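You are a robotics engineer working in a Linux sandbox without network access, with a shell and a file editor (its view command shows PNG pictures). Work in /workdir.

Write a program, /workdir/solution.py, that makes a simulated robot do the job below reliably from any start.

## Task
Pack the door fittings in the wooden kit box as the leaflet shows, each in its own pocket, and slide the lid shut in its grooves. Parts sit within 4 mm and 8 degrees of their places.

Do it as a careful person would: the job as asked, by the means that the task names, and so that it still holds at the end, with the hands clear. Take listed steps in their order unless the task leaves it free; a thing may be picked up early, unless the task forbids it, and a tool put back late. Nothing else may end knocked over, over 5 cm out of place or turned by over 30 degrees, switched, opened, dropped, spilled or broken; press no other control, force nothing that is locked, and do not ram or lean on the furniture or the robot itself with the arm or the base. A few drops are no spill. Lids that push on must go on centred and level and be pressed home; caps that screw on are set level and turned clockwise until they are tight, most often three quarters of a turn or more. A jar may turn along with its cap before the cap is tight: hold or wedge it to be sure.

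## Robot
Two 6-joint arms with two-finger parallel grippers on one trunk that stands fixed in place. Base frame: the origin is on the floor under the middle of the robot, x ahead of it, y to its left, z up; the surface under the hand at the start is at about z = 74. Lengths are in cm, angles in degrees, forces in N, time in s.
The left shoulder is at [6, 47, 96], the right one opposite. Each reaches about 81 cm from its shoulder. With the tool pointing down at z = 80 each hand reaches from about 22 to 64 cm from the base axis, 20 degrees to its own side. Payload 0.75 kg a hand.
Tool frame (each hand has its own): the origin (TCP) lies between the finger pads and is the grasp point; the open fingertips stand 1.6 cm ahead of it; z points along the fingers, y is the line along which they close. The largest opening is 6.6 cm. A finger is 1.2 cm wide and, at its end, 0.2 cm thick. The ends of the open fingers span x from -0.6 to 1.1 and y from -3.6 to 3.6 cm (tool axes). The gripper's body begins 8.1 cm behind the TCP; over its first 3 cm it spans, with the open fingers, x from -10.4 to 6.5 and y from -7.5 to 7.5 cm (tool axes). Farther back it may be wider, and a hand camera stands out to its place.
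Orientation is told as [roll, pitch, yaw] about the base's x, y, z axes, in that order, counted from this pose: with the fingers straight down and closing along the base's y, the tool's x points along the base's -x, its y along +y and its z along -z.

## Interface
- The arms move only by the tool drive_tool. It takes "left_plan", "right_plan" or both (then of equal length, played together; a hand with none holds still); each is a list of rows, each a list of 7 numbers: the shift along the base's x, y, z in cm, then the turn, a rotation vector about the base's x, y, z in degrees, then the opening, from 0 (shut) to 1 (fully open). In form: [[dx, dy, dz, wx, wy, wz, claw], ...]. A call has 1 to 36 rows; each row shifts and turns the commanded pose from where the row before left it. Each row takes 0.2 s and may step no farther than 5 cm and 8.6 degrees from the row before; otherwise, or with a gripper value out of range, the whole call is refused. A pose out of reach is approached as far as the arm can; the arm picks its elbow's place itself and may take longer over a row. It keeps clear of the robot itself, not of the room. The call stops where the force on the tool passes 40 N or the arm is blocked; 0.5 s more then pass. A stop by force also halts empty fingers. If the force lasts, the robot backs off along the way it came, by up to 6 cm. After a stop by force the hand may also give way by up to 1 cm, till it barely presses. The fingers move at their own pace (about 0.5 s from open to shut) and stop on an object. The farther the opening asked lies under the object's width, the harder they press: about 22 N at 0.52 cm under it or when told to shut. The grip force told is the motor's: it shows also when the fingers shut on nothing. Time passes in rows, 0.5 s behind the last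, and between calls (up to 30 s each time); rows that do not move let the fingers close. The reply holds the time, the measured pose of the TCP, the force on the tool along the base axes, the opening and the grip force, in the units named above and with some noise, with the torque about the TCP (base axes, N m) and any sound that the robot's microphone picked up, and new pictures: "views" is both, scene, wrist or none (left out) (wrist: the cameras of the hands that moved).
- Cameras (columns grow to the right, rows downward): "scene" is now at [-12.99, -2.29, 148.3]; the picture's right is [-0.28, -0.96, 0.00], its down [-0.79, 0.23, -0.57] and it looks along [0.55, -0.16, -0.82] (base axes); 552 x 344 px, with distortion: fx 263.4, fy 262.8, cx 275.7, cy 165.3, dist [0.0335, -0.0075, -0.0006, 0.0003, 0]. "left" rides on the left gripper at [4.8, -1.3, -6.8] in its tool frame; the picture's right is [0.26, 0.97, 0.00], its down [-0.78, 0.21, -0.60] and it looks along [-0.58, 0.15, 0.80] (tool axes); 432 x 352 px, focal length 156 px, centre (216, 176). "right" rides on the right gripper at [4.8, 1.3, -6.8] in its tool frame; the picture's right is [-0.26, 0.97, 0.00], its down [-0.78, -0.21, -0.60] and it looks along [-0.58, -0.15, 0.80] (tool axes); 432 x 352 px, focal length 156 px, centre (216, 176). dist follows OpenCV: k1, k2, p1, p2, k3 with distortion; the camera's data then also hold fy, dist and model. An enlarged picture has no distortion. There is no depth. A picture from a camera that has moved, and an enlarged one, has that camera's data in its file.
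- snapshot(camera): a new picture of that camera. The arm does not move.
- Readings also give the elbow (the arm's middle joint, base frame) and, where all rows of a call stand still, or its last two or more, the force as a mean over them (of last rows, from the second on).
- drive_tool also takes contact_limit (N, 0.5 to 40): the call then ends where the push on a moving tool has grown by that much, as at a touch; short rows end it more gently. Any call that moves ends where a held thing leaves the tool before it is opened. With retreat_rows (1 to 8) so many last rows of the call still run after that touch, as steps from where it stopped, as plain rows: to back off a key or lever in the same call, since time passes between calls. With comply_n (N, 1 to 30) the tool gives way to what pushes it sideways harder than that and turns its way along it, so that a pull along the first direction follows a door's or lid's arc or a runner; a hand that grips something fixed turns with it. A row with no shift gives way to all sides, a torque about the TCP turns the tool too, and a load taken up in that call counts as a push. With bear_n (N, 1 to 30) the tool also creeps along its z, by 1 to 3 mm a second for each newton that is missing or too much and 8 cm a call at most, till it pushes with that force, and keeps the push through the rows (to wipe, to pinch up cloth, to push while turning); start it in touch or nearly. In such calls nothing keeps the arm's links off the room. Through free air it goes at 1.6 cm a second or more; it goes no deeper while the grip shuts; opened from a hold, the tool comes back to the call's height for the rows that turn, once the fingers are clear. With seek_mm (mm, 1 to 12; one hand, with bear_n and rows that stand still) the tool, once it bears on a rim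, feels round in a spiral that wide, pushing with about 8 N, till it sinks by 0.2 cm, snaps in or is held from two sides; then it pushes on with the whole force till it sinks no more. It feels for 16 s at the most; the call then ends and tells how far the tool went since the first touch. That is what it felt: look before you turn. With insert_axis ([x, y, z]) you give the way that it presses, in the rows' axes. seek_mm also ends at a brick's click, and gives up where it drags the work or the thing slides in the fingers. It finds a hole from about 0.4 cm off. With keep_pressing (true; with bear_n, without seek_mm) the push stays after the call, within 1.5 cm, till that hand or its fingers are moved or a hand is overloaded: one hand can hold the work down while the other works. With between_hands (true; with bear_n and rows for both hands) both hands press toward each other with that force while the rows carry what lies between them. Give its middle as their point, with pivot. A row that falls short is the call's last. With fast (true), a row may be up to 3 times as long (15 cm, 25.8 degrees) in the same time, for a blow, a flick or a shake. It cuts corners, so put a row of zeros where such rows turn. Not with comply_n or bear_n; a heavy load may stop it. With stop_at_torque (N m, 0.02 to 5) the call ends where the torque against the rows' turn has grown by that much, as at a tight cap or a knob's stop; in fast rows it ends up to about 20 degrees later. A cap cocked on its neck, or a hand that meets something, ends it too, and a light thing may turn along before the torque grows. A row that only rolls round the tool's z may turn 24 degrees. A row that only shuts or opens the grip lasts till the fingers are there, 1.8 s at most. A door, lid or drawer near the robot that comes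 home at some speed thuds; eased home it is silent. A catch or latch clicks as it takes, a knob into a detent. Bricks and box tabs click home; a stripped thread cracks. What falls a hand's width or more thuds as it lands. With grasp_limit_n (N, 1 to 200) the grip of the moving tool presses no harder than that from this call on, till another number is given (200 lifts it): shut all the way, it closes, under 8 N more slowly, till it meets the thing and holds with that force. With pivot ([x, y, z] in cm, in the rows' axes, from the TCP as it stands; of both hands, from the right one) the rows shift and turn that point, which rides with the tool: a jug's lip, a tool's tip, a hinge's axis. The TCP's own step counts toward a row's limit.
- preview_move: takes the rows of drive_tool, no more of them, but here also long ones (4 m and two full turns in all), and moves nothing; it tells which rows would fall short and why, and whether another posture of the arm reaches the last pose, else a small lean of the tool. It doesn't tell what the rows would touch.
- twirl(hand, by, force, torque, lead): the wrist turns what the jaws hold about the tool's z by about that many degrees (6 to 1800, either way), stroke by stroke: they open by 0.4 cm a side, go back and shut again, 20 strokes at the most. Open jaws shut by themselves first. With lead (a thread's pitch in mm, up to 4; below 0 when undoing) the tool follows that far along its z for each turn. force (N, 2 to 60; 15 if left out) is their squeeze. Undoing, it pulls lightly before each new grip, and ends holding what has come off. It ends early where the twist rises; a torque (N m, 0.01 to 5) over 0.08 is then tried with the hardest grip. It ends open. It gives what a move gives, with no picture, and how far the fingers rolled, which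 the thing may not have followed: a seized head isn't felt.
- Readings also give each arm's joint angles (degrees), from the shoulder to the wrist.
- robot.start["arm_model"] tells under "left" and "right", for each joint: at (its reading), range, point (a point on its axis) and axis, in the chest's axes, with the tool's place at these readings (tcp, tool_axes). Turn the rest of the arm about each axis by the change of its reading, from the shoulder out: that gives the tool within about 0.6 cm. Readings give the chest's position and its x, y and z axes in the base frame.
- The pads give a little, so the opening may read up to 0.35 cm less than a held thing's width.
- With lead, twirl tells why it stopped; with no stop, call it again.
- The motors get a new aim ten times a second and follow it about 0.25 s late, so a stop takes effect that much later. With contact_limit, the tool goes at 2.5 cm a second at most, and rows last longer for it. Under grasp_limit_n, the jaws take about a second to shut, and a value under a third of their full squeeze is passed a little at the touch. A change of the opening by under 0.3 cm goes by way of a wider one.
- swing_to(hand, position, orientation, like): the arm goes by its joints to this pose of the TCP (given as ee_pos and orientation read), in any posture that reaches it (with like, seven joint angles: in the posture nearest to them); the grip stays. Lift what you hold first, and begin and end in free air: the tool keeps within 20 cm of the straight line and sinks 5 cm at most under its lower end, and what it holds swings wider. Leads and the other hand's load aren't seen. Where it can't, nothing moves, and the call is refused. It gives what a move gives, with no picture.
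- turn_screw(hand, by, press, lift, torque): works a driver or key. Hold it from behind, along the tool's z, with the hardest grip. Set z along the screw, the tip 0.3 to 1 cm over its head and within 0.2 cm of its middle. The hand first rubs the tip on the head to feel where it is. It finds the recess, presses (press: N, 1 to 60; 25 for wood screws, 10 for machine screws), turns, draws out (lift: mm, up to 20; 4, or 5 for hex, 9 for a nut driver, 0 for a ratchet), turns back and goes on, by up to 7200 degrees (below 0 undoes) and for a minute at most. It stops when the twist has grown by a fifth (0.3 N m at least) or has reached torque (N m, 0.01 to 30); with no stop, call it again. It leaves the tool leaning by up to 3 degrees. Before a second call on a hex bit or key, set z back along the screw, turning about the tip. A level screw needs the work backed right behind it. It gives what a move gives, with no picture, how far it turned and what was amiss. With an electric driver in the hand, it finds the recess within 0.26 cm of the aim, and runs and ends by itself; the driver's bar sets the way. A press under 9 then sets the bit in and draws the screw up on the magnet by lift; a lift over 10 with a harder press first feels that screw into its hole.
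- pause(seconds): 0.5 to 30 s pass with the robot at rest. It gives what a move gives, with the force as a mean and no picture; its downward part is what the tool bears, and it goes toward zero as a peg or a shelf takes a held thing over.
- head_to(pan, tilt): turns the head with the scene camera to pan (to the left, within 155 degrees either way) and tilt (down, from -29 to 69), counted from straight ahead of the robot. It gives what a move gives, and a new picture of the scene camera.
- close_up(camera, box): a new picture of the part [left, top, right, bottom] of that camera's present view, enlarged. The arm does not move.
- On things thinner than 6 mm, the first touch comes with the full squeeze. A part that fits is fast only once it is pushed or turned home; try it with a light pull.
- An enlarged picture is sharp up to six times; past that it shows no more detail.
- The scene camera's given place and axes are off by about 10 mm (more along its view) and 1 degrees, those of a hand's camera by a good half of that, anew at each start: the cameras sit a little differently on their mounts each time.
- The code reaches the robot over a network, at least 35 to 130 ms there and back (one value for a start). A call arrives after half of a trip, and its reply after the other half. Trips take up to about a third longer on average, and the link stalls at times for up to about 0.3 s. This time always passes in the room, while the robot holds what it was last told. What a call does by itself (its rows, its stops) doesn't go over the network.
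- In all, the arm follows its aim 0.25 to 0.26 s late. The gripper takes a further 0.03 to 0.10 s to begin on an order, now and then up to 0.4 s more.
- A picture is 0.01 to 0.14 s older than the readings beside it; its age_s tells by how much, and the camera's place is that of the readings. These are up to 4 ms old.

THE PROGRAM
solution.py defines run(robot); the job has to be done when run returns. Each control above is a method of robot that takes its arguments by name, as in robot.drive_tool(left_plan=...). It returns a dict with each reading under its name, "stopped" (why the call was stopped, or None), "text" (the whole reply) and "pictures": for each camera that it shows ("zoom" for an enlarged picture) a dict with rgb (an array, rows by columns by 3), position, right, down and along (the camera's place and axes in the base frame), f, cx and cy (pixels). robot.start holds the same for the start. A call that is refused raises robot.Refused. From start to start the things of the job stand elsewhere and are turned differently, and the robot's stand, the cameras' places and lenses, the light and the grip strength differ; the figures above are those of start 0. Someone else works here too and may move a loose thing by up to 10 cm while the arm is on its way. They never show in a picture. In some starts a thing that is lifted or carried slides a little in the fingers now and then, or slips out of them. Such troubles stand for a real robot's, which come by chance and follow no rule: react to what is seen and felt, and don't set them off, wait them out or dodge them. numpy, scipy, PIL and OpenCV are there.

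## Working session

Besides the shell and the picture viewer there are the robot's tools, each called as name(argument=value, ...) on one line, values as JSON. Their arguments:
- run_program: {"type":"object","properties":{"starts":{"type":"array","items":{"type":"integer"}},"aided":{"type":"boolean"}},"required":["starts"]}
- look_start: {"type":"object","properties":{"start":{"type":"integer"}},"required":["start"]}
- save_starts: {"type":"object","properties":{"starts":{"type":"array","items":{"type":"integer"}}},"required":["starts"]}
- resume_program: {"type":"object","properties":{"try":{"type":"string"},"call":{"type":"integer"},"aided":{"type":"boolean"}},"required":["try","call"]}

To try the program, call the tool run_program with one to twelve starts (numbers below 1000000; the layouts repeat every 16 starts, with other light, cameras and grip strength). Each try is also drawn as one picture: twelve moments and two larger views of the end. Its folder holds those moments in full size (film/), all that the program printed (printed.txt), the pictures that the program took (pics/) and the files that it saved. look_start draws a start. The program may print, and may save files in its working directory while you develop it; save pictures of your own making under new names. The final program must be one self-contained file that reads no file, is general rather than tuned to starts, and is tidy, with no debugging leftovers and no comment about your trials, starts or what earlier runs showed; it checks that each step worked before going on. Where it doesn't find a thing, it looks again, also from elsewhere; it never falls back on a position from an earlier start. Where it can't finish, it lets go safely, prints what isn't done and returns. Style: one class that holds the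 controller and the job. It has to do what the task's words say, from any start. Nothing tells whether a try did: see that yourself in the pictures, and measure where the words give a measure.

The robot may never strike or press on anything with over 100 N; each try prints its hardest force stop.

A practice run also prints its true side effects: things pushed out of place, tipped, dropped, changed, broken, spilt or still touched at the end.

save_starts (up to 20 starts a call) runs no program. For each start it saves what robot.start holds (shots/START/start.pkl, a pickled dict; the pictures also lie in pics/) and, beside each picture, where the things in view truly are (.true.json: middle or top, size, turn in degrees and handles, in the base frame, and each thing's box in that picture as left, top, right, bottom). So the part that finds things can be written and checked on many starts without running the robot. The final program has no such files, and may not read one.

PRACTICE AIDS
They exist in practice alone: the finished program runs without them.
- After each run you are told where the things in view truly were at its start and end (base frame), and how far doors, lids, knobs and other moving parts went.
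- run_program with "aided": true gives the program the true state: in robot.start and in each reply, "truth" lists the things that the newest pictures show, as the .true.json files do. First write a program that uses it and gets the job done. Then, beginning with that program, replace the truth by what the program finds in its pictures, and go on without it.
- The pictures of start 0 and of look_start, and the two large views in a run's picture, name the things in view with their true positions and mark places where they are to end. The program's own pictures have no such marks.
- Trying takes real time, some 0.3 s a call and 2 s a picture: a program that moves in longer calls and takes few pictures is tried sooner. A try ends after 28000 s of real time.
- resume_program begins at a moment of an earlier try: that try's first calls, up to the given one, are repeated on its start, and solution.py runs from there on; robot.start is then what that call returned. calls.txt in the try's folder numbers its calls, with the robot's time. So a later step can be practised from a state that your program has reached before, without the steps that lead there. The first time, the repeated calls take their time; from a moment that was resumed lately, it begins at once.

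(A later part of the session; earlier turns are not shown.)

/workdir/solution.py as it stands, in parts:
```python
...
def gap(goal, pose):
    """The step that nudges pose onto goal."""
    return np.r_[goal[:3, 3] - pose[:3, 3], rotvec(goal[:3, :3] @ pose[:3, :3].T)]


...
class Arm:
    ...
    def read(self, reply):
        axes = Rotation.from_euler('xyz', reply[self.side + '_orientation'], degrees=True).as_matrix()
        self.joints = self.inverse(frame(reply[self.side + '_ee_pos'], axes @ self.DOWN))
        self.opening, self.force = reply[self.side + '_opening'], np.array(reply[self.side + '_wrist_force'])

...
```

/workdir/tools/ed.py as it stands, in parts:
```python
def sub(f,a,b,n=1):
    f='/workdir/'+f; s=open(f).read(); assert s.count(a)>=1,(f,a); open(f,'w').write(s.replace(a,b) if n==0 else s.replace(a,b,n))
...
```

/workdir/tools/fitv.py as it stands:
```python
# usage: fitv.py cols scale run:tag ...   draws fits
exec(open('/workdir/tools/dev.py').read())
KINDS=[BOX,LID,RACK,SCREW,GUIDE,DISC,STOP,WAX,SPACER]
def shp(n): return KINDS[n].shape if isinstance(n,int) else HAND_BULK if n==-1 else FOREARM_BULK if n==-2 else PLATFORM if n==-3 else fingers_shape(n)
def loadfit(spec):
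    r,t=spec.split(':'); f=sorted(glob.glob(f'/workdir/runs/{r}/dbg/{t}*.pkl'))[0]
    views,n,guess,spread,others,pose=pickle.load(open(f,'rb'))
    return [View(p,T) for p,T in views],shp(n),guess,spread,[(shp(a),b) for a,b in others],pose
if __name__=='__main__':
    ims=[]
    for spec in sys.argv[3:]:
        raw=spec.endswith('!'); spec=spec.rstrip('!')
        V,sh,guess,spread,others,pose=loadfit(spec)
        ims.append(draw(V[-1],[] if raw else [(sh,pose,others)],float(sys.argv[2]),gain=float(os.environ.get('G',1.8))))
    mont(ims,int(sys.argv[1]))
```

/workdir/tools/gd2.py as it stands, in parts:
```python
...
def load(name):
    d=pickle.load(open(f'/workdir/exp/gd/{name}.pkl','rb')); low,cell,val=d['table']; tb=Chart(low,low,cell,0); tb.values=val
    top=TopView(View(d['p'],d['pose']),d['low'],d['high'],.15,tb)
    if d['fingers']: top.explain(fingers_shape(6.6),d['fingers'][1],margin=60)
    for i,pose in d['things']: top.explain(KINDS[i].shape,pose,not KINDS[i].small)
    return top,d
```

```bash
cd /workdir && grep -A28 "do not get round the floor guide" runs/041_start130/out.txt | grep -v -E "search (box|lid)" | cut -c1-170; python3 - <<'E'
import pickle
log=pickle.load(open(f'/workdir/runs/041_start130/dbg/log.pkl','rb'))
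for n,name,kw,rep in log:
    if 165<=n<=169 or 179<=n<=183:
        if 'right_ee_pos' in rep: print(n,name,len(kw.get('right_plan',[])),rep['right_ee_pos'],rep['right_orientation'],rep['right_opening'],rep['right_wrist_force'],rep['right_joint angles'],[(t['centre'],t['yaw'],t['tilt']) for t in rep.get('truth') or [] if 'guide' in t['name']], rep['text'][:100] if 'short' in rep['text'] else '')
E
grep -n "def settle" -A22 src/h_control.py; grep -h "grip floor" runs/0[23]*_start{2,18,34,50,98,1010}/out.txt 2>/dev/null | cut -c1-150
```

```text
[168 428] TROUBLE the fingers do not get round the floor guide in ['pack', 'take', 'g', 'grip']
[171 435]   search floor guide lacking 1
[177 448] stock lid:0.5 box:0.3 spacer:0.5 spacer:0.5 spacer:0.5 spacer:0.4 stop:0.4 disc:0.5 pot:0.5 stop:0.5 disc:0.5 guide:0.5 lacking []
[177 448]   recover 
[177 448] CK 177 pack
[180 475]     fit 180_439_guide 1.00 117 [-0.14  0.13  0.08 -1.07 -0.91  0.78]
[181 478]   settle miss(tool) [-0.07 -0.08  0.08] [-0.04  0.33 -0.07]
[182 479]   grip floor guide at [ 72.13 -33.68  75.7 ] right cost 12.3 tilt 30 final False op 2.2->0.53 held-plan [-0.13  0.    0.06  0.   -0.58  0.  ]
[184 483]     fit 184_440_guide 0.81 54 [ 0.01 -0.02  0.   -0.52 -0.35  0.1 ]
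[184 483]     fit 184_441_guide 0.83 57 [ 0.   -0.01 -0.08 -1.38 -0.63  0.62]
[188 489]   set_down [ 53.88 -33.38  75.7 ] 0
[189 493]     fit 189_442_stop 1.00 258 [-0.04  0.04 -0.08  0.01 -0.03 -0.1 ]
[190 493]     fit 190_443_guide 0.64 121 [-0.19 -0.05 -0.06  0.4  -1.57 -0.01]
[191 497]   settle miss(tool) [-0.07  0.08 -0.14] [ 0.11 -0.2   0.09]
[192 498]   grip floor guide at [ 54.04 -33.43  75.7 ] right cost 1.3 tilt 1 final True op 2.2->0.53 held-plan [-0.1   0.   -0.17  0.    0.01  0.  ]
[194 504] TOPPLE floor guide [ 53.91 -33.36  77.7 ]
[195 505] TROUBLE toppled on purpose in ['persist', 'pack', 'pack', 'insert']
[198 514]   search floor guide lacking 1
[204 525] stock lid:0.5 box:0.3 spacer:0.5 spacer:0.5 spacer:0.5 spacer:0.4 stop:0.4 disc:0.5 pot:0.5 stop:0.4 disc:0.5 guide:0.5 lacking []
[204 525]   recover 
[204 525] CK 204 pack
[206 548]     fit 206_570_stop 0.99 402 [ 0.11  0.04 -0.14 -0.09 -0.13  0.02]
[207 548]     fit 207_571_guide 0.57 106 [-0.08  0.1   0.08  0.03 -0.07 -0.76]
[208 551]   settle miss(tool) [ 0.12 -0.15  0.08] [-0.43  0.04  0.33]
[209 552]   grip floor guide at [ 53.37 -32.3   75.7 ] right cost 1.2 tilt 0 final True op 2.2->0.53 held-plan [ 0.05  0.    0.07  0.   -0.04  0.  ]
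165 drive_tool 8 [71.69, -34.02, 82.19] [1.8, -30.0, 38.9] 6.6 [6.6, 1.0, 5.2] [6.1, 61.5, 0.0, 39.3, 20.9, 56.1, -41.5] [([71.9, -33.5, 75.7], -50.0, 0)] 
167 drive_tool 11 [71.5, -34.22, 77.82] [1.9, -30.1, 38.7] 2.21 [-11.4, -1.2, 3.4] [5.9, 64.4, 0.0, 42.1, 22.7, 50.8, -44.3] [([71.9, -33.5, 75.7], -50.0, 0)] 
168 drive_tool 2 [72.21, -33.87, 79.22] [0.9, -31.4, 39.7] 2.21 [-12.6, -1.8, -3.9] [6.1, 64.5, 0.0, 39.6, 22.5, 51.7, -44.1] [([71.9, -33.5, 75.7], -50.0, 0)] 
169 drive_tool 0 [72.23, -33.86, 79.27] [0.8, -31.4, 39.7] 2.21 [-9.7, -1.7, -3.9] [6.1, 64.4, 0.0, 39.6, 22.5, 51.7, -44.1] [([71.9, -33.5, 75.7], -50.0, 0)] 
179 drive_tool 8 [71.22, -34.35, 81.24] [-2.1, 29.9, -141.4] 6.6 [1.1, -0.1, 4.1] [5.8, 60.4, 0.0, 43.4, 22.0, 53.5, 136.9] [([71.9, -33.5, 75.7], -50.0, 0)] 
181 drive_tool 12 [71.23, -34.39, 77.46] [0.1, 30.7, -139.7] 2.21 [-23.1, -2.7, 4.5] [6.0, 62.7, 0.0, 46.4, 23.0, 47.0, 133.5] [([71.9, -33.5, 75.7], -50.0, 0)] 
182 drive_tool 2 [71.26, -34.36, 77.46] [0.0, 31.0, -139.9] 0.53 [23.3, 1.3, 0.1] [6.0, 62.7, 0.0, 46.5, 23.3, 46.8, 133.3] [([71.9, -33.5, 75.7], -50.0, 1)] 
183 drive_tool 16 [53.73, -34.06, 85.84] [-0.7, 32.6, -90.6] 0.53 [16.6, 1.9, -6.6] [2.6, 34.3, 0.0, 85.2, 36.7, 64.6, 75.5] [([53.4, -33.0, 83.3], 0.0, 1)] 
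139:    def settle(self, arm, goal, within):
140-        """Corrects small misses of a pose, till they are within those given for the tool's axes or it is held up."""
141-        above = np.inf
142-        for _ in range(3):
143-            miss = gap(goal, arm.pose)
144-            if (np.abs(miss[:3] @ goal[:3, :3]) < within).all() or miss[2] < -0.8:
145-                return
146-            if 0.1 < 0.7 * above < -miss[2] or (miss[2] < 0 and arm.force[2] > 13):
147-                return
148-            above = -miss[2] if miss[2] < -0.1 else np.inf
149-            self.follow(arm, self.line(arm, goal, 1.5))
150-
151-    def set_opening(self, arm, opening):
152-        """Moves the jaws while the arm pushes in no direction."""
153-        arm.claw = float(np.clip(opening / 6.6, 0, 1))
154-        return self.send(arm, np.array([arm.joints + arm.sag(arm.joints)] * 2))
155-
156-    def park(self, arm):
157-        """Takes a hand out of the way, and out of the scene camera's view of the table."""
158-        place = (20, 48, 106) if arm is self.left else (-4, -86, 103)
159-        if norm(arm.pose[:3, 3] - place) > 4:
160-            self.travel(arm, frame(place, tool_axes(heading(place - arm.shoulder))))
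161-
[501 1045]   grip floor guide at [ 72.1  -33.72  75.7 ] right cost 7.9 tilt 30 final True op 2.2->0.51 held-plan [ 0.08  0.    0.    0.   -0.07  0.  ]
[194 444]   grip floor guide at [ 72.05 -33.59  75.7 ] right cost 7.9 tilt 29 final True op 2.2->0.53 held-plan [0.13 0.   0.07 0.   0.05 0.  ]
[169 422]   grip floor guide at [ 72.05 -33.81  75.7 ] right cost 7.8 tilt 29 final True op 2.2->0.52 held-plan [-0.07  0.    0.    0.   -0.08  0.  ]
[238 556]   grip floor guide at [ 72.04 -33.67  75.7 ] right cost 8.4 tilt 30 final True op 2.2->0.53 held-plan [-0.24  0.   -0.03  0.   -0.11  0.  ]
```

```bash
cd /workdir && cat > /tmp/e.py <<'E'
exec(open('/workdir/tools/ed.py').read())
sub('src/h_control.py','''        for _ in range(3):
            miss = gap(goal, arm.pose)
            if (np.abs(miss[:3] @ goal[:3, :3]) < within).all() or miss[2] < -0.8:''','''        for attempt in range(3):
            miss = gap(goal, arm.pose)
            if (np.abs(miss[:3] @ goal[:3, :3]) < within).all() or attempt == 0 and miss[2] < -0.8:''')
E
python3 /tmp/e.py; awk 'length>120{print FILENAME": "FNR}' src/*.py; rm -f exp/gd/x*; python3 tools/build.py && cp solution.py exp/final_v2.py; echo '{"topple":["guide","screw","disc"]}' > dev.json && python3 tools/build.py exp/dev.py exp/e7.py
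```

```text
2464 lines
2676 lines
```

run_program(starts=[136,137,138,139], aided=true)

```text
start 136: the program ran to its end; ended at 1030 s after 482 calls; force stops 0; side effects: none; picture: runs/042_start136/film.png
truly, at the start (base frame, cm): wooden kit box middle [59.0, -6.5, 77.4], turned -85.0 degrees; sliding lid middle [37.2, -4.0, 75.2], turned -91.0 degrees; wall spacer middle [33.6, 16.6, 75.9], turned -40.0 degrees; wall spacer middle [71.1, 20.9, 75.9], turned 149.0 degrees; wall spacer middle [45.4, 18.4, 75.9], turned -1.0 degrees; wall spacer middle [39.9, 19.2, 75.9], turned -46.0 degrees; coach screw middle [29.1, 19.5, 74.6], turned 1.0 degrees; coach screw middle [64.7, 16.9, 74.6], turned 28.0 degrees; coach screw middle [46.3, 29.2, 74.6], turned 166.0 degrees; coach screw middle [33.0, 28.5, 74.6], turned -168.0 degrees; track stop middle [31.0, -23.4, 75.8], turned 19.0 degrees; track stop middle [69.3, -44.9, 75.8], turned 50.0 degrees; anti-jump disc middle [43.7, -28.5, 74.9], turned -30.0 degrees; anti-jump disc middle [46.2, -34.8, 74.9], turned 140.0 degrees; floor guide middle [64.1, -28.5, 75.7], turned -45.0 degrees; wax pot middle [28.9, -38.3, 76.3], turned 108.0 degrees
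truly, at the end (base frame, cm): wooden kit box middle [48.0, -9.1, 77.4], turned -89.0 degrees; sliding lid middle [47.6, -9.0, 80.8], turned -89.0 degrees; wall spacer middle [53.4, -6.9, 76.5], turned 55.0 degrees; wall spacer middle [53.5, -11.6, 76.5], turned -172.0 degrees; wall spacer middle [53.4, -2.3, 76.5], turned -43.0 degrees; wall spacer middle [53.3, 2.3, 76.5], turned 172.0 degrees; wax pot middle [53.4, -19.0, 76.9], turned 17.0 degrees
Setback: toppled on purpose
Setback: toppled on purpose
Setback: toppled on purpose
Setback: the track stop is not where it was

start 137: the program ran to its end; ended at 1211 s after 567 calls; force stops 0; side effects: none; picture: runs/042_start137/film.png
truly, at the start (base frame, cm): wooden kit box middle [58.2, 7.2, 77.4], turned -92.0 degrees; sliding lid middle [36.7, 5.4, 75.2], turned -90.0 degrees; wall spacer middle [30.9, 37.7, 75.9], turned 80.0 degrees; wall spacer middle [32.4, 31.0, 75.9], turned -169.0 degrees; wall spacer middle [64.1, 25.8, 75.9], turned -176.0 degrees; wall spacer middle [44.1, 37.8, 75.9], turned -133.0 degrees; coach screw middle [53.0, 40.0, 76.0], turned -92.0 degrees; coach screw middle [60.0, 38.9, 74.6], turned -171.0 degrees; coach screw middle [42.2, 25.7, 74.6], turned -44.0 degrees; coach screw middle [63.1, 31.2, 74.6], turned 79.0 degrees; track stop middle [72.9, -17.4, 75.8], turned -11.0 degrees; track stop middle [45.0, -19.6, 75.8], turned -51.0 degrees; anti-jump disc middle [55.3, -12.2, 74.9], turned -39.0 degrees; anti-jump disc middle [61.0, -31.5, 74.9], turned 88.0 degrees; floor guide middle [56.8, -22.0, 75.7], turned 39.0 degrees; wax pot middle [44.5, -32.0, 76.3], turned -101.0 degrees
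truly, at the end (base frame, cm): wooden kit box middle [47.8, -2.3, 77.4], turned -87.0 degrees; sliding lid middle [47.4, -2.3, 80.8], turned -87.0 degrees; wall spacer middle [52.8, 9.1, 76.5], turned -56.0 degrees; wall spacer middle [53.2, 0.0, 76.5], turned -178.0 degrees; wall spacer middle [53.5, -4.7, 76.5], turned 175.0 degrees; wall spacer middle [53.0, 4.6, 76.5], turned -157.0 degrees; coach screw middle [44.1, 1.0, 76.0], turned -87.0 degrees; coach screw middle [43.8, 6.6, 76.0], turned -87.0 degrees; coach screw middle [43.9, 3.7, 76.0], turned 93.0 degrees; coach screw middle [43.7, 9.2, 76.0], turned -87.0 degrees; track stop middle [48.2, -5.1, 76.4], turned -87.0 degrees
Setback: toppled on purpose
Setback: the fingers missed the coach screw
Setback: there is no way to grip the coach screw
Setback: the coach screw lies badly in the fingers
Setback: toppled on purpose
Setback: toppled on purpose
Setback: the coach screw is not in its pocket

start 138: the program ran to its end; ended at 1123 s after 498 calls; force stops 0; side effects: none; picture: runs/042_start138/film.png
truly, at the start (base frame, cm): wooden kit box middle [59.6, 6.9, 77.4], turned -96.0 degrees; sliding lid middle [36.5, 7.3, 75.2], turned -90.0 degrees; wall spacer middle [31.1, 40.8, 75.9], turned -1.0 degrees; wall spacer middle [44.7, 35.6, 75.9], turned 11.0 degrees; wall spacer middle [44.0, 29.2, 75.9], turned -8.0 degrees; wall spacer middle [37.0, 25.5, 75.9], turned 27.0 degrees; coach screw middle [31.3, 27.2, 74.6], turned -3.0 degrees; coach screw middle [55.3, 41.7, 74.6], turned 86.0 degrees; coach screw middle [35.0, 34.3, 74.6], turned -76.0 degrees; coach screw middle [61.5, 31.3, 74.6], turned -49.0 degrees; track stop middle [53.0, -13.5, 75.8],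 turned -121.0 degrees; track stop middle [68.7, -18.1, 75.8], turned -11.0 degrees; anti-jump disc middle [44.4, -29.8, 74.9], turned -13.0 degrees; anti-jump disc middle [42.5, -17.9, 74.9], turned -13.0 degrees; floor guide middle [51.8, -23.4, 75.7], turned 158.0 degrees; wax pot middle [36.5, -12.0, 76.3], turned 153.0 degrees
truly, at the end (base frame, cm): wooden kit box middle [48.6, -5.1, 77.4], turned -87.0 degrees; sliding lid middle [48.2, -5.1, 80.8], turned -87.0 degrees; wall spacer middle [54.2, -7.3, 76.5], turned -34.0 degrees; wall spacer middle [53.9, -2.7, 76.5], turned 7.0 degrees; wall spacer middle [53.7, 1.8, 76.5], turned -34.0 degrees; wall spacer middle [53.5, 6.4, 76.5], turned -111.0 degrees; coach screw middle [44.7, -2.0, 76.0], turned -87.0 degrees; coach screw middle [44.5, 0.9, 76.0], turned -87.0 degrees; coach screw middle [44.4, 3.7, 76.0], turned -87.0 degrees; track stop middle [49.4, -15.0, 76.4], turned 93.0 degrees; track stop middle [49.0, -7.9, 76.4], turned -87.0 degrees; anti-jump disc middle [43.4, -6.7, 76.1], turned -149.0 degrees; anti-jump disc middle [43.7, -11.8, 76.1], turned -3.0 degrees; wax pot middle [54.5, -14.8, 76.9], turned 101.0 degrees
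Setback: stopped in row 10 (right hand): the held thing left the tool; the commanded pose is now the measured one
Setback: toppled on purpose
Setback: toppled on purpose
Setback: stopped in row 11 (right hand): the held thing left the tool; the commanded pose is now the measured one
Setback: toppled on purpose
Setback: stopped in row 10 (right hand): the held thing left the tool; the commanded pose is now the measured one
Setback: the fingers do not get round the box

start 139: the program ran to its end; ended at 1357 s after 596 calls; force stops 0; side effects: none; picture: runs/042_start139/film.png
truly, at the start (base frame, cm): wooden kit box middle [61.3, 8.1, 77.4], turned -93.0 degrees; sliding lid middle [38.0, 5.5, 75.2], turned -98.0 degrees; wall spacer middle [29.3, 28.8, 75.9], turned 140.0 degrees; wall spacer middle [45.3, 25.0, 75.9], turned 97.0 degrees; wall spacer middle [35.8, 27.1, 75.9], turned 115.0 degrees; wall spacer middle [41.4, 37.3, 75.9], turned 145.0 degrees; coach screw middle [53.6, 41.5, 74.6], turned 106.0 degrees; coach screw middle [43.2, 29.9, 74.6], turned 75.0 degrees; coach screw middle [62.7, 30.7, 74.6], turned 6.0 degrees; coach screw middle [32.5, 39.1, 74.6], turned 60.0 degrees; track stop middle [57.0, -12.6, 75.8], turned -8.0 degrees; track stop middle [51.6, -23.5, 75.8], turned 44.0 degrees; anti-jump disc middle [46.5, -15.3, 74.9], turned 62.0 degrees; anti-jump disc middle [40.4, -29.8, 74.9], turned -32.0 degrees; floor guide middle [38.2, -18.3, 75.7], turned 40.0 degrees; wax pot middle [31.6, -33.3, 76.3], turned -164.0 degrees
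truly, at the end (base frame, cm): wooden kit box middle [48.8, -3.0, 77.4], turned -88.0 degrees; sliding lid middle [48.4, -2.9, 80.8], turned -88.0 degrees; wall spacer middle [53.9, 8.4, 76.5], turned 3.0 degrees; wall spacer middle [54.4, -5.5, 76.5], turned 90.0 degrees; wall spacer middle [54.2, -0.8, 76.5], turned 122.0 degrees; wall spacer middle [54.1, 3.8, 76.5], turned 124.0 degrees; coach screw middle [44.9, 0.4, 76.0], turned -88.0 degrees; track stop middle [49.3, -12.9, 76.4], turned 91.0 degrees; track stop middle [49.1, -5.6, 76.4], turned -88.0 degrees; anti-jump disc middle [43.5, -4.3, 76.1], turned -27.0 degrees; floor guide middle [43.9, -14.4, 76.3], turned -88.0 degrees; wax pot middle [54.3, -12.9, 76.9], turned -93.0 degrees
Setback: toppled on purpose
Setback: toppled on purpose
Setback: stopped in row 8 (right hand): the held thing left the tool; the commanded pose is now the measured one
Setback: toppled on purpose
Setback: the anti-jump disc is not where it was
Setback: the anti-jump disc is not where it was
Setback: the anti-jump disc is not where it was
Setback: no further anti-jump disc is to be found
Setback: the anti-jump disc is not where it was
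Setback: the anti-jump disc is not where it was
Setback: the anti-jump disc is not where it was
Setback: no further anti-jump disc is to be found
```

```bash
cd /workdir; grep -E "TOPPLE|TROUBLE|STOP|grip anti|set_down|drag|fit.*disc|stock|check_packing|inspect anti" runs/042_start139/out.txt | sed -E 's/(lid|box|spacer|guide|stop|pot|screw|rest):[0-9.]+ //g' | awk '/TOPPLE anti/{f=1} f' | cut -c1-150 | head -48; echo; grep -B6 -A10 "round the box" runs/042_start138/out.txt | cut -c1-150; echo;  grep -E "TOPPLE|TROUBLE|STOP|grip coach|set_down|drag|stock|check_packing|inspect coach" runs/042_start137/out.txt | sed -E 's/(lid|box|spacer|guide|stop|pot|disc|rest):[0-9.]+ //g' | cut -c1-170; grep -h check_packing runs/042_*/out.txt | cut -c1-200
```

```text
[262 667] TOPPLE anti-jump disc [ 48.36 -31.73  79.36]
[263 668] TROUBLE toppled on purpose in ['persist', 'pack', 'pack', 'insert']
[272 682] stock disc:0.1 disc:0.1 lacking []
[275 697]     fit 275_511_disc 0.99 99 [-0.02  0.03  0.13 -0.11 -0.01 -0.  ]
[277 701]   grip anti-jump disc at [ 46.61 -15.3   74.91] right cost 0.4 tilt 0 final True op 5.1->3.28 held-plan [-0.08  0.   -0.08  0.    0.3   0.  
[280 711]     fit 280_513_disc 0.75 80 [-0.01 -0.01  0.03 -0.02  0.18 -0.01]
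[280 711]     fit 280_514_disc 0.73 79 [ 0.   -0.02  0.05 -0.39 -0.25 -0.84]
[282 715]     fit 282_516_disc 0.81 85 [ 0.01 -0.01  0.01 -0.08 -0.36 -0.01]
[282 715]     fit 282_517_disc 0.87 89 [ 0.02 -0.02  0.02 -0.5  -0.63 -2.16]
[286 719]     fit 286_519_disc 0.82 89 [ 0.   -0.   -0.   -0.04 -0.26 -0.04]
[286 719]     fit 286_520_disc 0.87 90 [ 0.01 -0.01  0.01 -0.26 -0.18 -1.71]
[290 723]     fit 290_522_disc 0.84 74 [ 0.    0.04 -0.01 -0.15 -0.34  0.  ]
[290 723]   inspect anti-jump disc seated True TRUE [-0.11 -0.08 -0.03] yaw 62 tilt 0
[292 729]     fit 292_523_disc 0.47 22 [-0.01  0.    0.   -0.02  0.   -0.63]
[292 729] TROUBLE the anti-jump disc is not where it was in ['pack', 'take', 'examine', 'sight']
[301 742] stock disc:0.1 lacking []
[304 757]     fit 304_537_disc 0.45 22 [-0.09  0.01  0.   -0.05  0.    0.5 ]
[304 757] TROUBLE the anti-jump disc is not where it was in ['pack', 'take', 'examine', 'sight']
[313 770] stock disc:0.2 lacking []
[316 784]     fit 316_557_disc 0.46 22 [-0.05  0.08 -0.   -0.03  0.   -0.52]
[316 784] TROUBLE the anti-jump disc is not where it was in ['pack', 'take', 'examine', 'sight']
[325 797] stock lacking [('anti-jump disc', 1)]
[335 842] TROUBLE no further anti-jump disc is to be found in ['persist', 'pack', 'pack', 'next_part']
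[343 848] stock disc:0.2 lacking []
[346 863]     fit 346_606_disc 0.48 23 [-0.02  0.08 -0.   -0.05  0.   -0.44]
[346 863] TROUBLE the anti-jump disc is not where it was in ['pack', 'take', 'examine', 'sight']
[355 876] stock disc:0.1 lacking []
[358 892]     fit 358_619_disc 0.48 24 [-0.06 -0.01  0.01 -0.04  0.    0.39]
[358 892] TROUBLE the anti-jump disc is not where it was in ['pack', 'take', 'examine', 'sight']
[367 905] stock disc:0.1 lacking []
[370 922]     fit 370_637_disc 0.47 23 [-0.06  0.06 -0.   -0.07  0.   -0.38]
[370 922] TROUBLE the anti-jump disc is not where it was in ['pack', 'take', 'examine', 'sight']
[379 935] stock lacking [('anti-jump disc', 1)]
[389 981] TROUBLE no further anti-jump disc is to be found in ['persist', 'pack', 'pack', 'next_part']
[397 987] stock disc:0.1 lacking []
[534 1221]     fit 534_786_disc 0.99 113 [-0.02  0.04 -0.02 -0.02  0.05 -0.02]
[534 1221]   check_packing empty 1 TRUE-OFF ['coach screw [-0.06 -0.07  0.  ] tilt 60', 'coach screw [-0.06 -0.1   0.  ] tilt 26', 'anti-jump disc [-5
[536 1232]     fit 536_795_disc 0.96 66 [-0.03  0.11  0.11 -0.82  0.03 -0.37]
[539 1237]   grip anti-jump disc at [ 48.47 -31.6   75.7 ] right cost 14.5 tilt 50 final False op 5.1->3.28 held-plan [-0.1   0.   -0.07  0.   -0.14  
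[541 1243]     fit 541_796_disc 0.99 75 [ 0.03 -0.01  0.01  0.5   0.68 -0.04]
[545 1249]   set_down [ 47.12 -28.38  74.91] 45
[547 1253]     fit 547_797_disc 1.00 98 [-0.06  0.02  0.16 -0.02  0.06  0.  ]
[549 1257]   grip anti-jump disc at [ 47.26 -28.12  74.91] right cost 0.5 tilt 0 final True op 5.1->3.28 held-plan [ 0.19  0.   -0.11  0.   -0.06  0. 
[551 1261]     fit 551_799_disc 0.55 59 [ 0.02  0.   -0.03 -0.09 -0.18  0.  ]
[551 1261]     fit 551_800_disc 0.52 56 [ 0.03 -0.   -0.04 -0.33 -0.39 -0.88]
[553 1265]     fit 553_802_disc 0.58 63 [ 0.    0.   -0.   -0.04 -0.06 -0.  ]
[553 1265]     fit 553_803_disc 0.57 61 [ 0.   -0.   -0.   -0.23 -0.24  0.73]
[556 1269]     fit 556_805_disc 0.58 64 [ 0.   -0.    0.   -0.01  0.03  0.01]

[458 1020]     fit 458_806_stop 0.95 177 [-0.01 -0.06 -0.01  0.04 -0.14 -0.22]
[458 1020]   sits True [ 0.06 -0.01 -0.01] 0
[458 1020]   check_packing empty 0 TRUE-OFF ['coach screw [-0.05 -0.09  0.  ] tilt 30', 'coach screw [ 0.05 -0.05  0.  ] tilt 60']
[458 1020] CK 458 lid
[460 1034]     fit 460_807_box 0.93 839 [-0.07 -0.06  0.1   0.26  0.27  0.09]
[461 1037]   settle miss(tool) [-0.54 -0.84  0.9 ] [-0.32  0.21  1.29]
[461 1037] TROUBLE the fingers do not get round the box in ['shift_box', 'take', 'g', 'grip']
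[470 1051]   search box lacking 0
[470 1051]   search lid lacking 0
[470 1051] stock lid:0.2 box:0.2 lacking []
[470 1051]   recover 
[470 1051] CK 470 lid
[472 1070]     fit 472_817_box 0.87 460 [-0.06  0.    0.11  0.15  0.23  0.07]
[473 1074]   settle miss(tool) [-0.16 -0.12  0.15] [-0.28  0.22  0.14]
[474 1074]   grip box at [36.11  5.11 74.  ] right cost 3.3 tilt 20 final True op 2.6->0.87 held-plan [-0.2   0.    0.15  0.   -0.28  0.  ]
[478 1082]     fit 478_818_box 0.86 498 [0.04 0.27 0.08 0.18 0.27 1.63]
[479 1086]     fit 479_819_lid 0.93 219 [-0.04 -0.46 -0.05 -0.04  0.31 -0.59]

[34 116] stock screw:1.0 screw:1.0 screw:1.1 screw:1.4 lacking []
[42 171]   set_down [ 32. -33.  74.] -84
[62 216]   grip coach screw at [43.25 25.53 74.59] left cost 4.8 tilt 19 final True op 1.9->0.79 held-plan [ 0.04  0.    0.18 -0.   -0.23 -0.  ]
[64 222] TOPPLE coach screw [43.76 24.01 76.27]
[65 224] TROUBLE toppled on purpose in ['persist', 'pack', 'pack', 'insert']
[74 235] stock screw:1.0 screw:1.1 screw:1.4 screw:1.0 lacking []
[79 249]   grip coach screw at [54.36 39.67 75.78] left cost 5.1 tilt 19 final True op 1.7->0.79 held-plan [-0.02  0.    0.17  0.    0.21  0.  ]
[92 270]   inspect coach screw seated False TRUE [-0.06  0.05  0.  ] yaw 0 tilt 30
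[96 280] TROUBLE the fingers missed the coach screw in ['pack', 'take', 'g', 'grip']
[106 292] stock screw:1.0 screw:1.3 screw:1.0 screw:3.5[30.92 17.66 74.59] lacking []
[111 309]   grip coach screw at [64.2  30.65 74.59] left cost 8.5 tilt 29 final True op 1.9->0.79 held-plan [ 0.36  0.    0.17  0.    0.59 -0.  ]
[125 336]   inspect coach screw seated True TRUE [-0.07 -0.05  0.  ] yaw 0 tilt 28
[130 351]   grip coach screw at [61.24 38.47 74.59] left cost 0.9 tilt 2 final True op 2.1->0.79 held-plan [-0.11  0.   -0.19  0.    0.01  0.  ]
[159 407]   inspect coach screw seated True TRUE [0.   0.04 0.  ] yaw 0 tilt 0
[163 416]   grip coach screw at [43.41 24.65 74.59] left cost 1.4 tilt 7 final True op 2.5->0.79 held-plan [ 0.07  0.    0.08  0.   -0.07  0.  ]
[176 436]   inspect coach screw seated True TRUE [0.   0.04 0.  ] yaw -180 tilt 120
[176 436] TROUBLE there is no way to grip the coach screw in ['persist', 'pack', 'pack', 'take']
[180 446]   plan_drag [32.63 18.51 76.13] tilt 17 way [-4.5  0.   0. ] [0. 0. 0.]
[186 466]   drag coach screw [30.55 16.96 74.59]
[193 477] stock screw:0.4 lacking []
[197 496]   grip coach screw at [32.88 12.98 76.48] left cost 6.7 tilt 20 final True op 1.7->0.82 held-plan [-0.    0.   -0.06 -0.    0.21  0.  ]
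[206 511] TROUBLE the coach screw lies badly in the fingers in ['insert', 'insert', 'aim_at', 'aim_at']
[212 523]   set_down [44.12 23.12 74.59] 0
[220 530] stock screw:0.9 lacking []
[224 546]   grip coach screw at [43.41 22.24 74.59] left cost 8.2 tilt 20 final True op 1.6->0.79 held-plan [ 0.13  0.    0.08  0.   -0.02  0.  ]
[247 587]   inspect coach screw seated True TRUE [0.   0.04 0.  ] yaw 1 tilt 60
[255 617] TOPPLE floor guide [ 53.21 -33.48 100.67]
[256 619] TROUBLE toppled on purpose in ['persist', 'pack', 'pack', 'insert']
[266 640] stock lacking []
[277 678]   set_down [ 52.88 -33.62  74.77] 90
[286 700]   set_down [ 52.88 -33.62  76.01] 90
[316 756] TOPPLE anti-jump disc [ 52.85 -33.71  94.97]
[317 757] TROUBLE toppled on purpose in ['persist', 'pack', 'pack', 'insert']
[326 775] stock lacking []
[386 884]   set_down [ 46.62 -24.12  75.8 ] 120
[509 1086] TROUBLE the coach screw is not in its pocket in ['g', 'check_packing', 'g', 'inspect']
[518 1099] stock screw:1.0 lacking []
[519 1099]   check_packing empty 1 TRUE-OFF ['coach screw [ 2.82 -0.12  0.  ] tilt 0', 'coach screw [ 0.02 -0.1   0.  ] tilt 120', 'coach screw [ 0.02 -0.08  0.  ] tilt 6
[524 1116]   grip coach screw at [45.27 23.32 74.59] left cost 4.8 tilt 19 final True op 1.9->0.79 held-plan [ 0.    0.    0.21 -0.    0.14  0.  ]
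[537 1138]   inspect coach screw seated True TRUE [ 0.1  -0.06  0.  ] yaw 1 tilt 6
[539 1143]   check_packing empty 0 TRUE-OFF ['coach screw [ 0.12 -0.14  0.  ] tilt 6', 'coach screw [ 0.02 -0.1   0.  ] tilt 120', 'coach screw [ 0.02 -0.08  0.  ] tilt 6
[454 963]   check_packing empty 0 TRUE-OFF ['coach screw [-0.17 -0.02  0.  ] tilt 30']
[509 1086] TROUBLE the coach screw is not in its pocket in ['g', 'check_packing', 'g', 'inspect']
[519 1099]   check_packing empty 1 TRUE-OFF ['coach screw [ 2.82 -0.12  0.  ] tilt 0', 'coach screw [ 0.02 -0.1   0.  ] tilt 120', 'coach screw [ 0.02 -0.08  0.  ] tilt 60', 'anti-jump disc [ 0.04  0.
[539 1143]   check_packing empty 0 TRUE-OFF ['coach screw [ 0.12 -0.14  0.  ] tilt 6', 'coach screw [ 0.02 -0.1   0.  ] tilt 120', 'coach screw [ 0.02 -0.08  0.  ] tilt 60', 'anti-jump disc [ 0.04  0.
[458 1020]   check_packing empty 0 TRUE-OFF ['coach screw [-0.05 -0.09  0.  ] tilt 30', 'coach screw [ 0.05 -0.05  0.  ] tilt 60']
[534 1221]   check_packing empty 1 TRUE-OFF ['coach screw [-0.06 -0.07  0.  ] tilt 60', 'coach screw [-0.06 -0.1   0.  ] tilt 26', 'anti-jump disc [-5.14 -0.09 -0.03] tilt 0']
[568 1288]   check_packing empty 0 TRUE-OFF ['coach screw [-0.06 -0.07  0.  ] tilt 60', 'coach screw [-0.06 -0.1   0.  ] tilt 27', 'anti-jump disc [ 0.06 -0.02 -0.03] tilt 180']
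```

```bash
cd /workdir && grep -h "inspect coach" runs/03[2-9]*/out.txt runs/04*/out.txt | awk '{print $7}' | sort | uniq -c; grep "inspect coach screw seated False" runs/03[2-9]*/out.txt runs/04*/out.txt | cut -c6-130; sed -n '/^\[92 /,/^\[106 /p' runs/042_start137/out.txt | cut -c1-150; python3 - <<'E'
import pickle
log=pickle.load(open(f'/workdir/runs/042_start138/dbg/log.pkl','rb'))
for n,name,kw,rep in log:
    if 459<=n<=462 or 471<=n<=473:
        if 'right_ee_pos' in rep: print(n,name,len(kw.get('right_plan',[])),len(kw.get('left_plan',[])),[rep[s+'_ee_pos'] for s in ('left','right')],rep['right_orientation'],rep['right_opening'],rep['right_wrist_force'],rep['right_joint angles'],[(t['centre'],t['yaw']) for t in rep.get('truth') or [] if 'kit box' in t['name']])
E
python3 tools/fitv.py 3 1 042_start139:292_523 042_start139:536_795 $(grep -E "^\[92 .*fit.*screw" runs/042_start137/out.txt | awk '{print "042_start137:"$4}')
```

```text
     13 False
    162 True
032_start52/out.txt:[117 341]   inspect coach screw seated False TRUE [ 0.12 -0.07  0.  ] yaw -1 tilt 0
032_start53/out.txt:[105 300]   inspect coach screw seated False TRUE [0.01 0.22 0.2 ] yaw 1 tilt 5
034_start65/out.txt:[124 372]   inspect coach screw seated False TRUE [ 0.   -0.16  0.  ] yaw 0 tilt 25
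034_start74/out.txt:[106 347]   inspect coach screw seated False TRUE [-0.1  -0.06  0.  ] yaw 0 tilt 0
035_start60/out.txt:[188 501]   inspect coach screw seated False TRUE [ 0.06 -0.02  0.  ] yaw 1 tilt 60
037_start125/out.txt:[128 356]   inspect coach screw seated False TRUE [-0.1   0.24  0.2 ] yaw 0 tilt 5
037_start125/out.txt:[171 438]   inspect coach screw seated False TRUE [ 0.07 -0.12  0.  ] yaw 1 tilt 0
039_start124/out.txt:[171 440]   inspect coach screw seated False TRUE [0.06 0.27 0.2 ] yaw -1 tilt 5
041_start131/out.txt:[102 294]   inspect coach screw seated False TRUE [0.02 0.03 0.  ] yaw 0 tilt 10
041_start133/out.txt:[83 243]   inspect coach screw seated False TRUE [-0.14 -0.07  0.  ] yaw 0 tilt 30
041_start133/out.txt:[117 304]   inspect coach screw seated False TRUE [-0.01 -0.14  0.  ] yaw 1 tilt 0
042_start136/out.txt:[165 418]   inspect coach screw seated False TRUE [ 0.05 -0.    0.  ] yaw 0 tilt 0
042_start137/out.txt:[92 270]   inspect coach screw seated False TRUE [-0.06  0.05  0.  ] yaw 0 tilt 30
[92 270]     fit 092_276_screw 0.60 54 [-0.07 -0.03  0.02  0.   -0.84  0.5 ]
[92 270]     fit 092_277_screw 0.68 95 [ 0.26 -0.13 -0.04  0.2  -0.87  2.09]
[92 270]     fit 092_278_screw 0.60 79 [-0.05 -0.09 -0.06  0.18 -0.31  2.25]
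[92 270]     fit 092_279_screw 0.78 113 [-0.06 -0.3   0.01  0.05 -0.14  1.31]
[92 270]   inspect coach screw seated False TRUE [-0.06  0.05  0.  ] yaw 0 tilt 30
[94 274]     fit 094_280_screw 0.64 67 [0.06 0.1  0.11 0.68 2.82 1.09]
[94 274]     fit 094_281_screw 0.78 119 [ 0.09  0.03  0.31 -5.76  6.74  3.28]
[94 274]     fit 094_282_screw 0.33 42 [-0.55 -0.02  0.18  0.49 -0.31 -1.22]
[94 274]     fit 094_283_screw 0.42 64 [ 0.2   0.23 -0.29  9.    5.83  2.57]
[95 278]   settle miss(tool) [-0.05  0.08  0.07] [ 0.16 -0.15 -0.1 ]
[96 280] TROUBLE the fingers missed the coach screw in ['pack', 'take', 'g', 'grip']
[100 287]   search coach screw lacking 0
[106 292]   search box lacking 0
459 drive_tool 36 0 [[20.4, 47.82, 106.15], [37.95, -4.95, 86.23]] [-3.9, 49.8, -97.1] 6.61 [-6.7, -8.0, 4.0] [40.4, 28.2, 0.0, 105.1, 78.6, 35.1, 72.1] [([36.3, 4.9, 77.4], -91.0)]
460 drive_tool 10 0 [[20.38, 47.82, 106.15], [45.16, 3.54, 85.52]] [-5.6, 49.8, -97.9] 6.61 [-8.3, -7.0, 2.3] [42.1, 46.8, 0.0, 70.7, 59.6, 40.8, 97.5] [([36.3, 4.9, 77.4], -91.0)]
461 drive_tool 12 0 [[20.36, 47.82, 106.15], [46.3, 2.94, 81.23]] [-5.2, 50.9, -99.3] 2.6 [-14.2, -17.0, 13.1] [41.0, 51.6, 0.0, 71.1, 67.2, 37.8, 88.8] [([36.3, 4.9, 77.4], -91.0)]
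462 drive_tool 0 1 [[20.32, 47.92, 106.16], [46.32, 2.97, 81.22]] [-4.9, 51.1, -98.9] 2.63 [-4.5, -7.8, 11.0] [41.0, 51.6, 0.0, 71.1, 67.5, 37.7, 88.2] [([36.3, 5.0, 77.4], -91.0)]
471 drive_tool 36 0 [[20.34, 47.87, 106.15], [48.03, -20.6, 87.79]] [6.4, 15.1, -95.9] 6.61 [-9.1, -5.0, 1.5] [28.7, 25.0, 0.0, 92.3, 11.4, 49.3, 119.0] [([36.3, 5.0, 77.4], -91.0)]
472 drive_tool 15 0 [[20.34, 47.87, 106.15], [27.44, 2.61, 83.04]] [-2.1, 19.6, -95.2] 6.61 [-1.6, -3.2, 3.8] [63.3, 35.2, 0.0, 85.3, 13.5, 42.7, 149.5] [([36.3, 5.0, 77.4], -91.0)]
473 drive_tool 11 0 [[20.34, 47.87, 106.15], [27.54, 2.86, 79.68]] [-2.0, 20.7, -95.7] 2.6 [0.9, 1.3, 4.4] [63.3, 38.7, 0.0, 86.6, 15.4, 36.9, 147.7] [([36.3, 5.0, 77.4], -91.0)]
```

View /tmp/a.png

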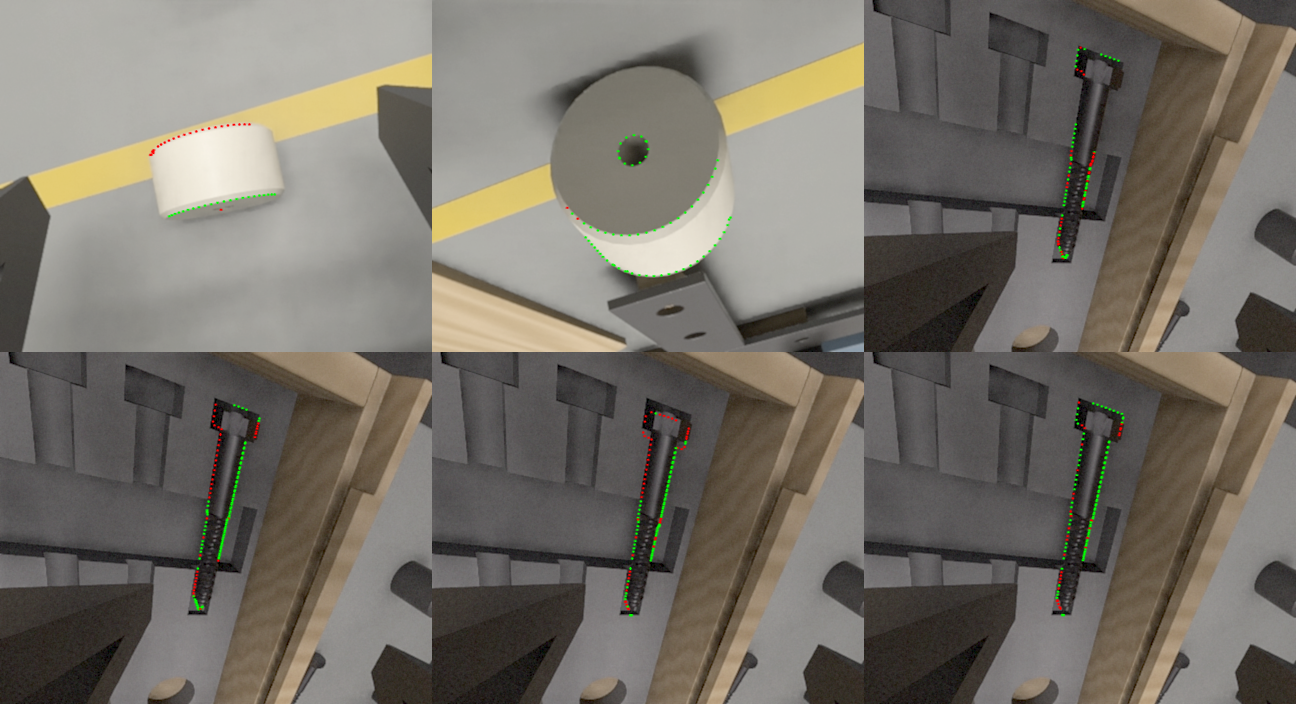

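```bash
cd /workdir && ls src exp | head -80 && wc -l src/*.py && cat dev.json && grep -n "shunned" src/*.py
```

```text
exp:
dev.py
e1.py
e2.py
e3.py
e4.py
e5.py
e6.py
e7.py
e8.py
final_v1.py
final_v2.py
gd
rec.py
src_ctx10
src_ctx11
src_ctx12
src_ctx13
src_ctx6
src_ctx7
src_ctx8

src:
a_geometry.py
b_shapes.py
c_things.py
d_vision.py
e_arm.py
f_planning.py
g_finding.py
h_control.py
i_survey.py
j_handling.py
k_job.py
l_closing.py
z_run.py
   132 src/a_geometry.py
   122 src/b_shapes.py
   228 src/c_things.py
   231 src/d_vision.py
   179 src/e_arm.py
   114 src/f_planning.py
   307 src/g_finding.py
   184 src/h_control.py
   142 src/i_survey.py
   420 src/j_handling.py
   289 src/k_job.py
   108 src/l_closing.py
     8 src/z_run.py
  2464 total
{"topple":["guide","screw","disc"]}
src/f_planning.py:65:    A grip costs more where it is like one of the shunned poses of the tool.
src/f_planning.py:68:    def __init__(self, arms, poses, grips, widths, ground, fussy=1.0, shunned=()):
src/f_planning.py:81:        for tool in shunned:
src/h_control.py:26:        self.things, self.missed, self.refuted, self.shunned, self.mishaps = [], [], [], [], []
src/j_handling.py:103:            start = Site(self.arms, poses[None], kind.grips, kind.widths + abs(skew) / 12, ground, 1.0, self.shunned)
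src/j_handling.py:227:        self.shunned.append(move.start @ move.grip)
src/j_handling.py:230:        self.shunned.pop()
```

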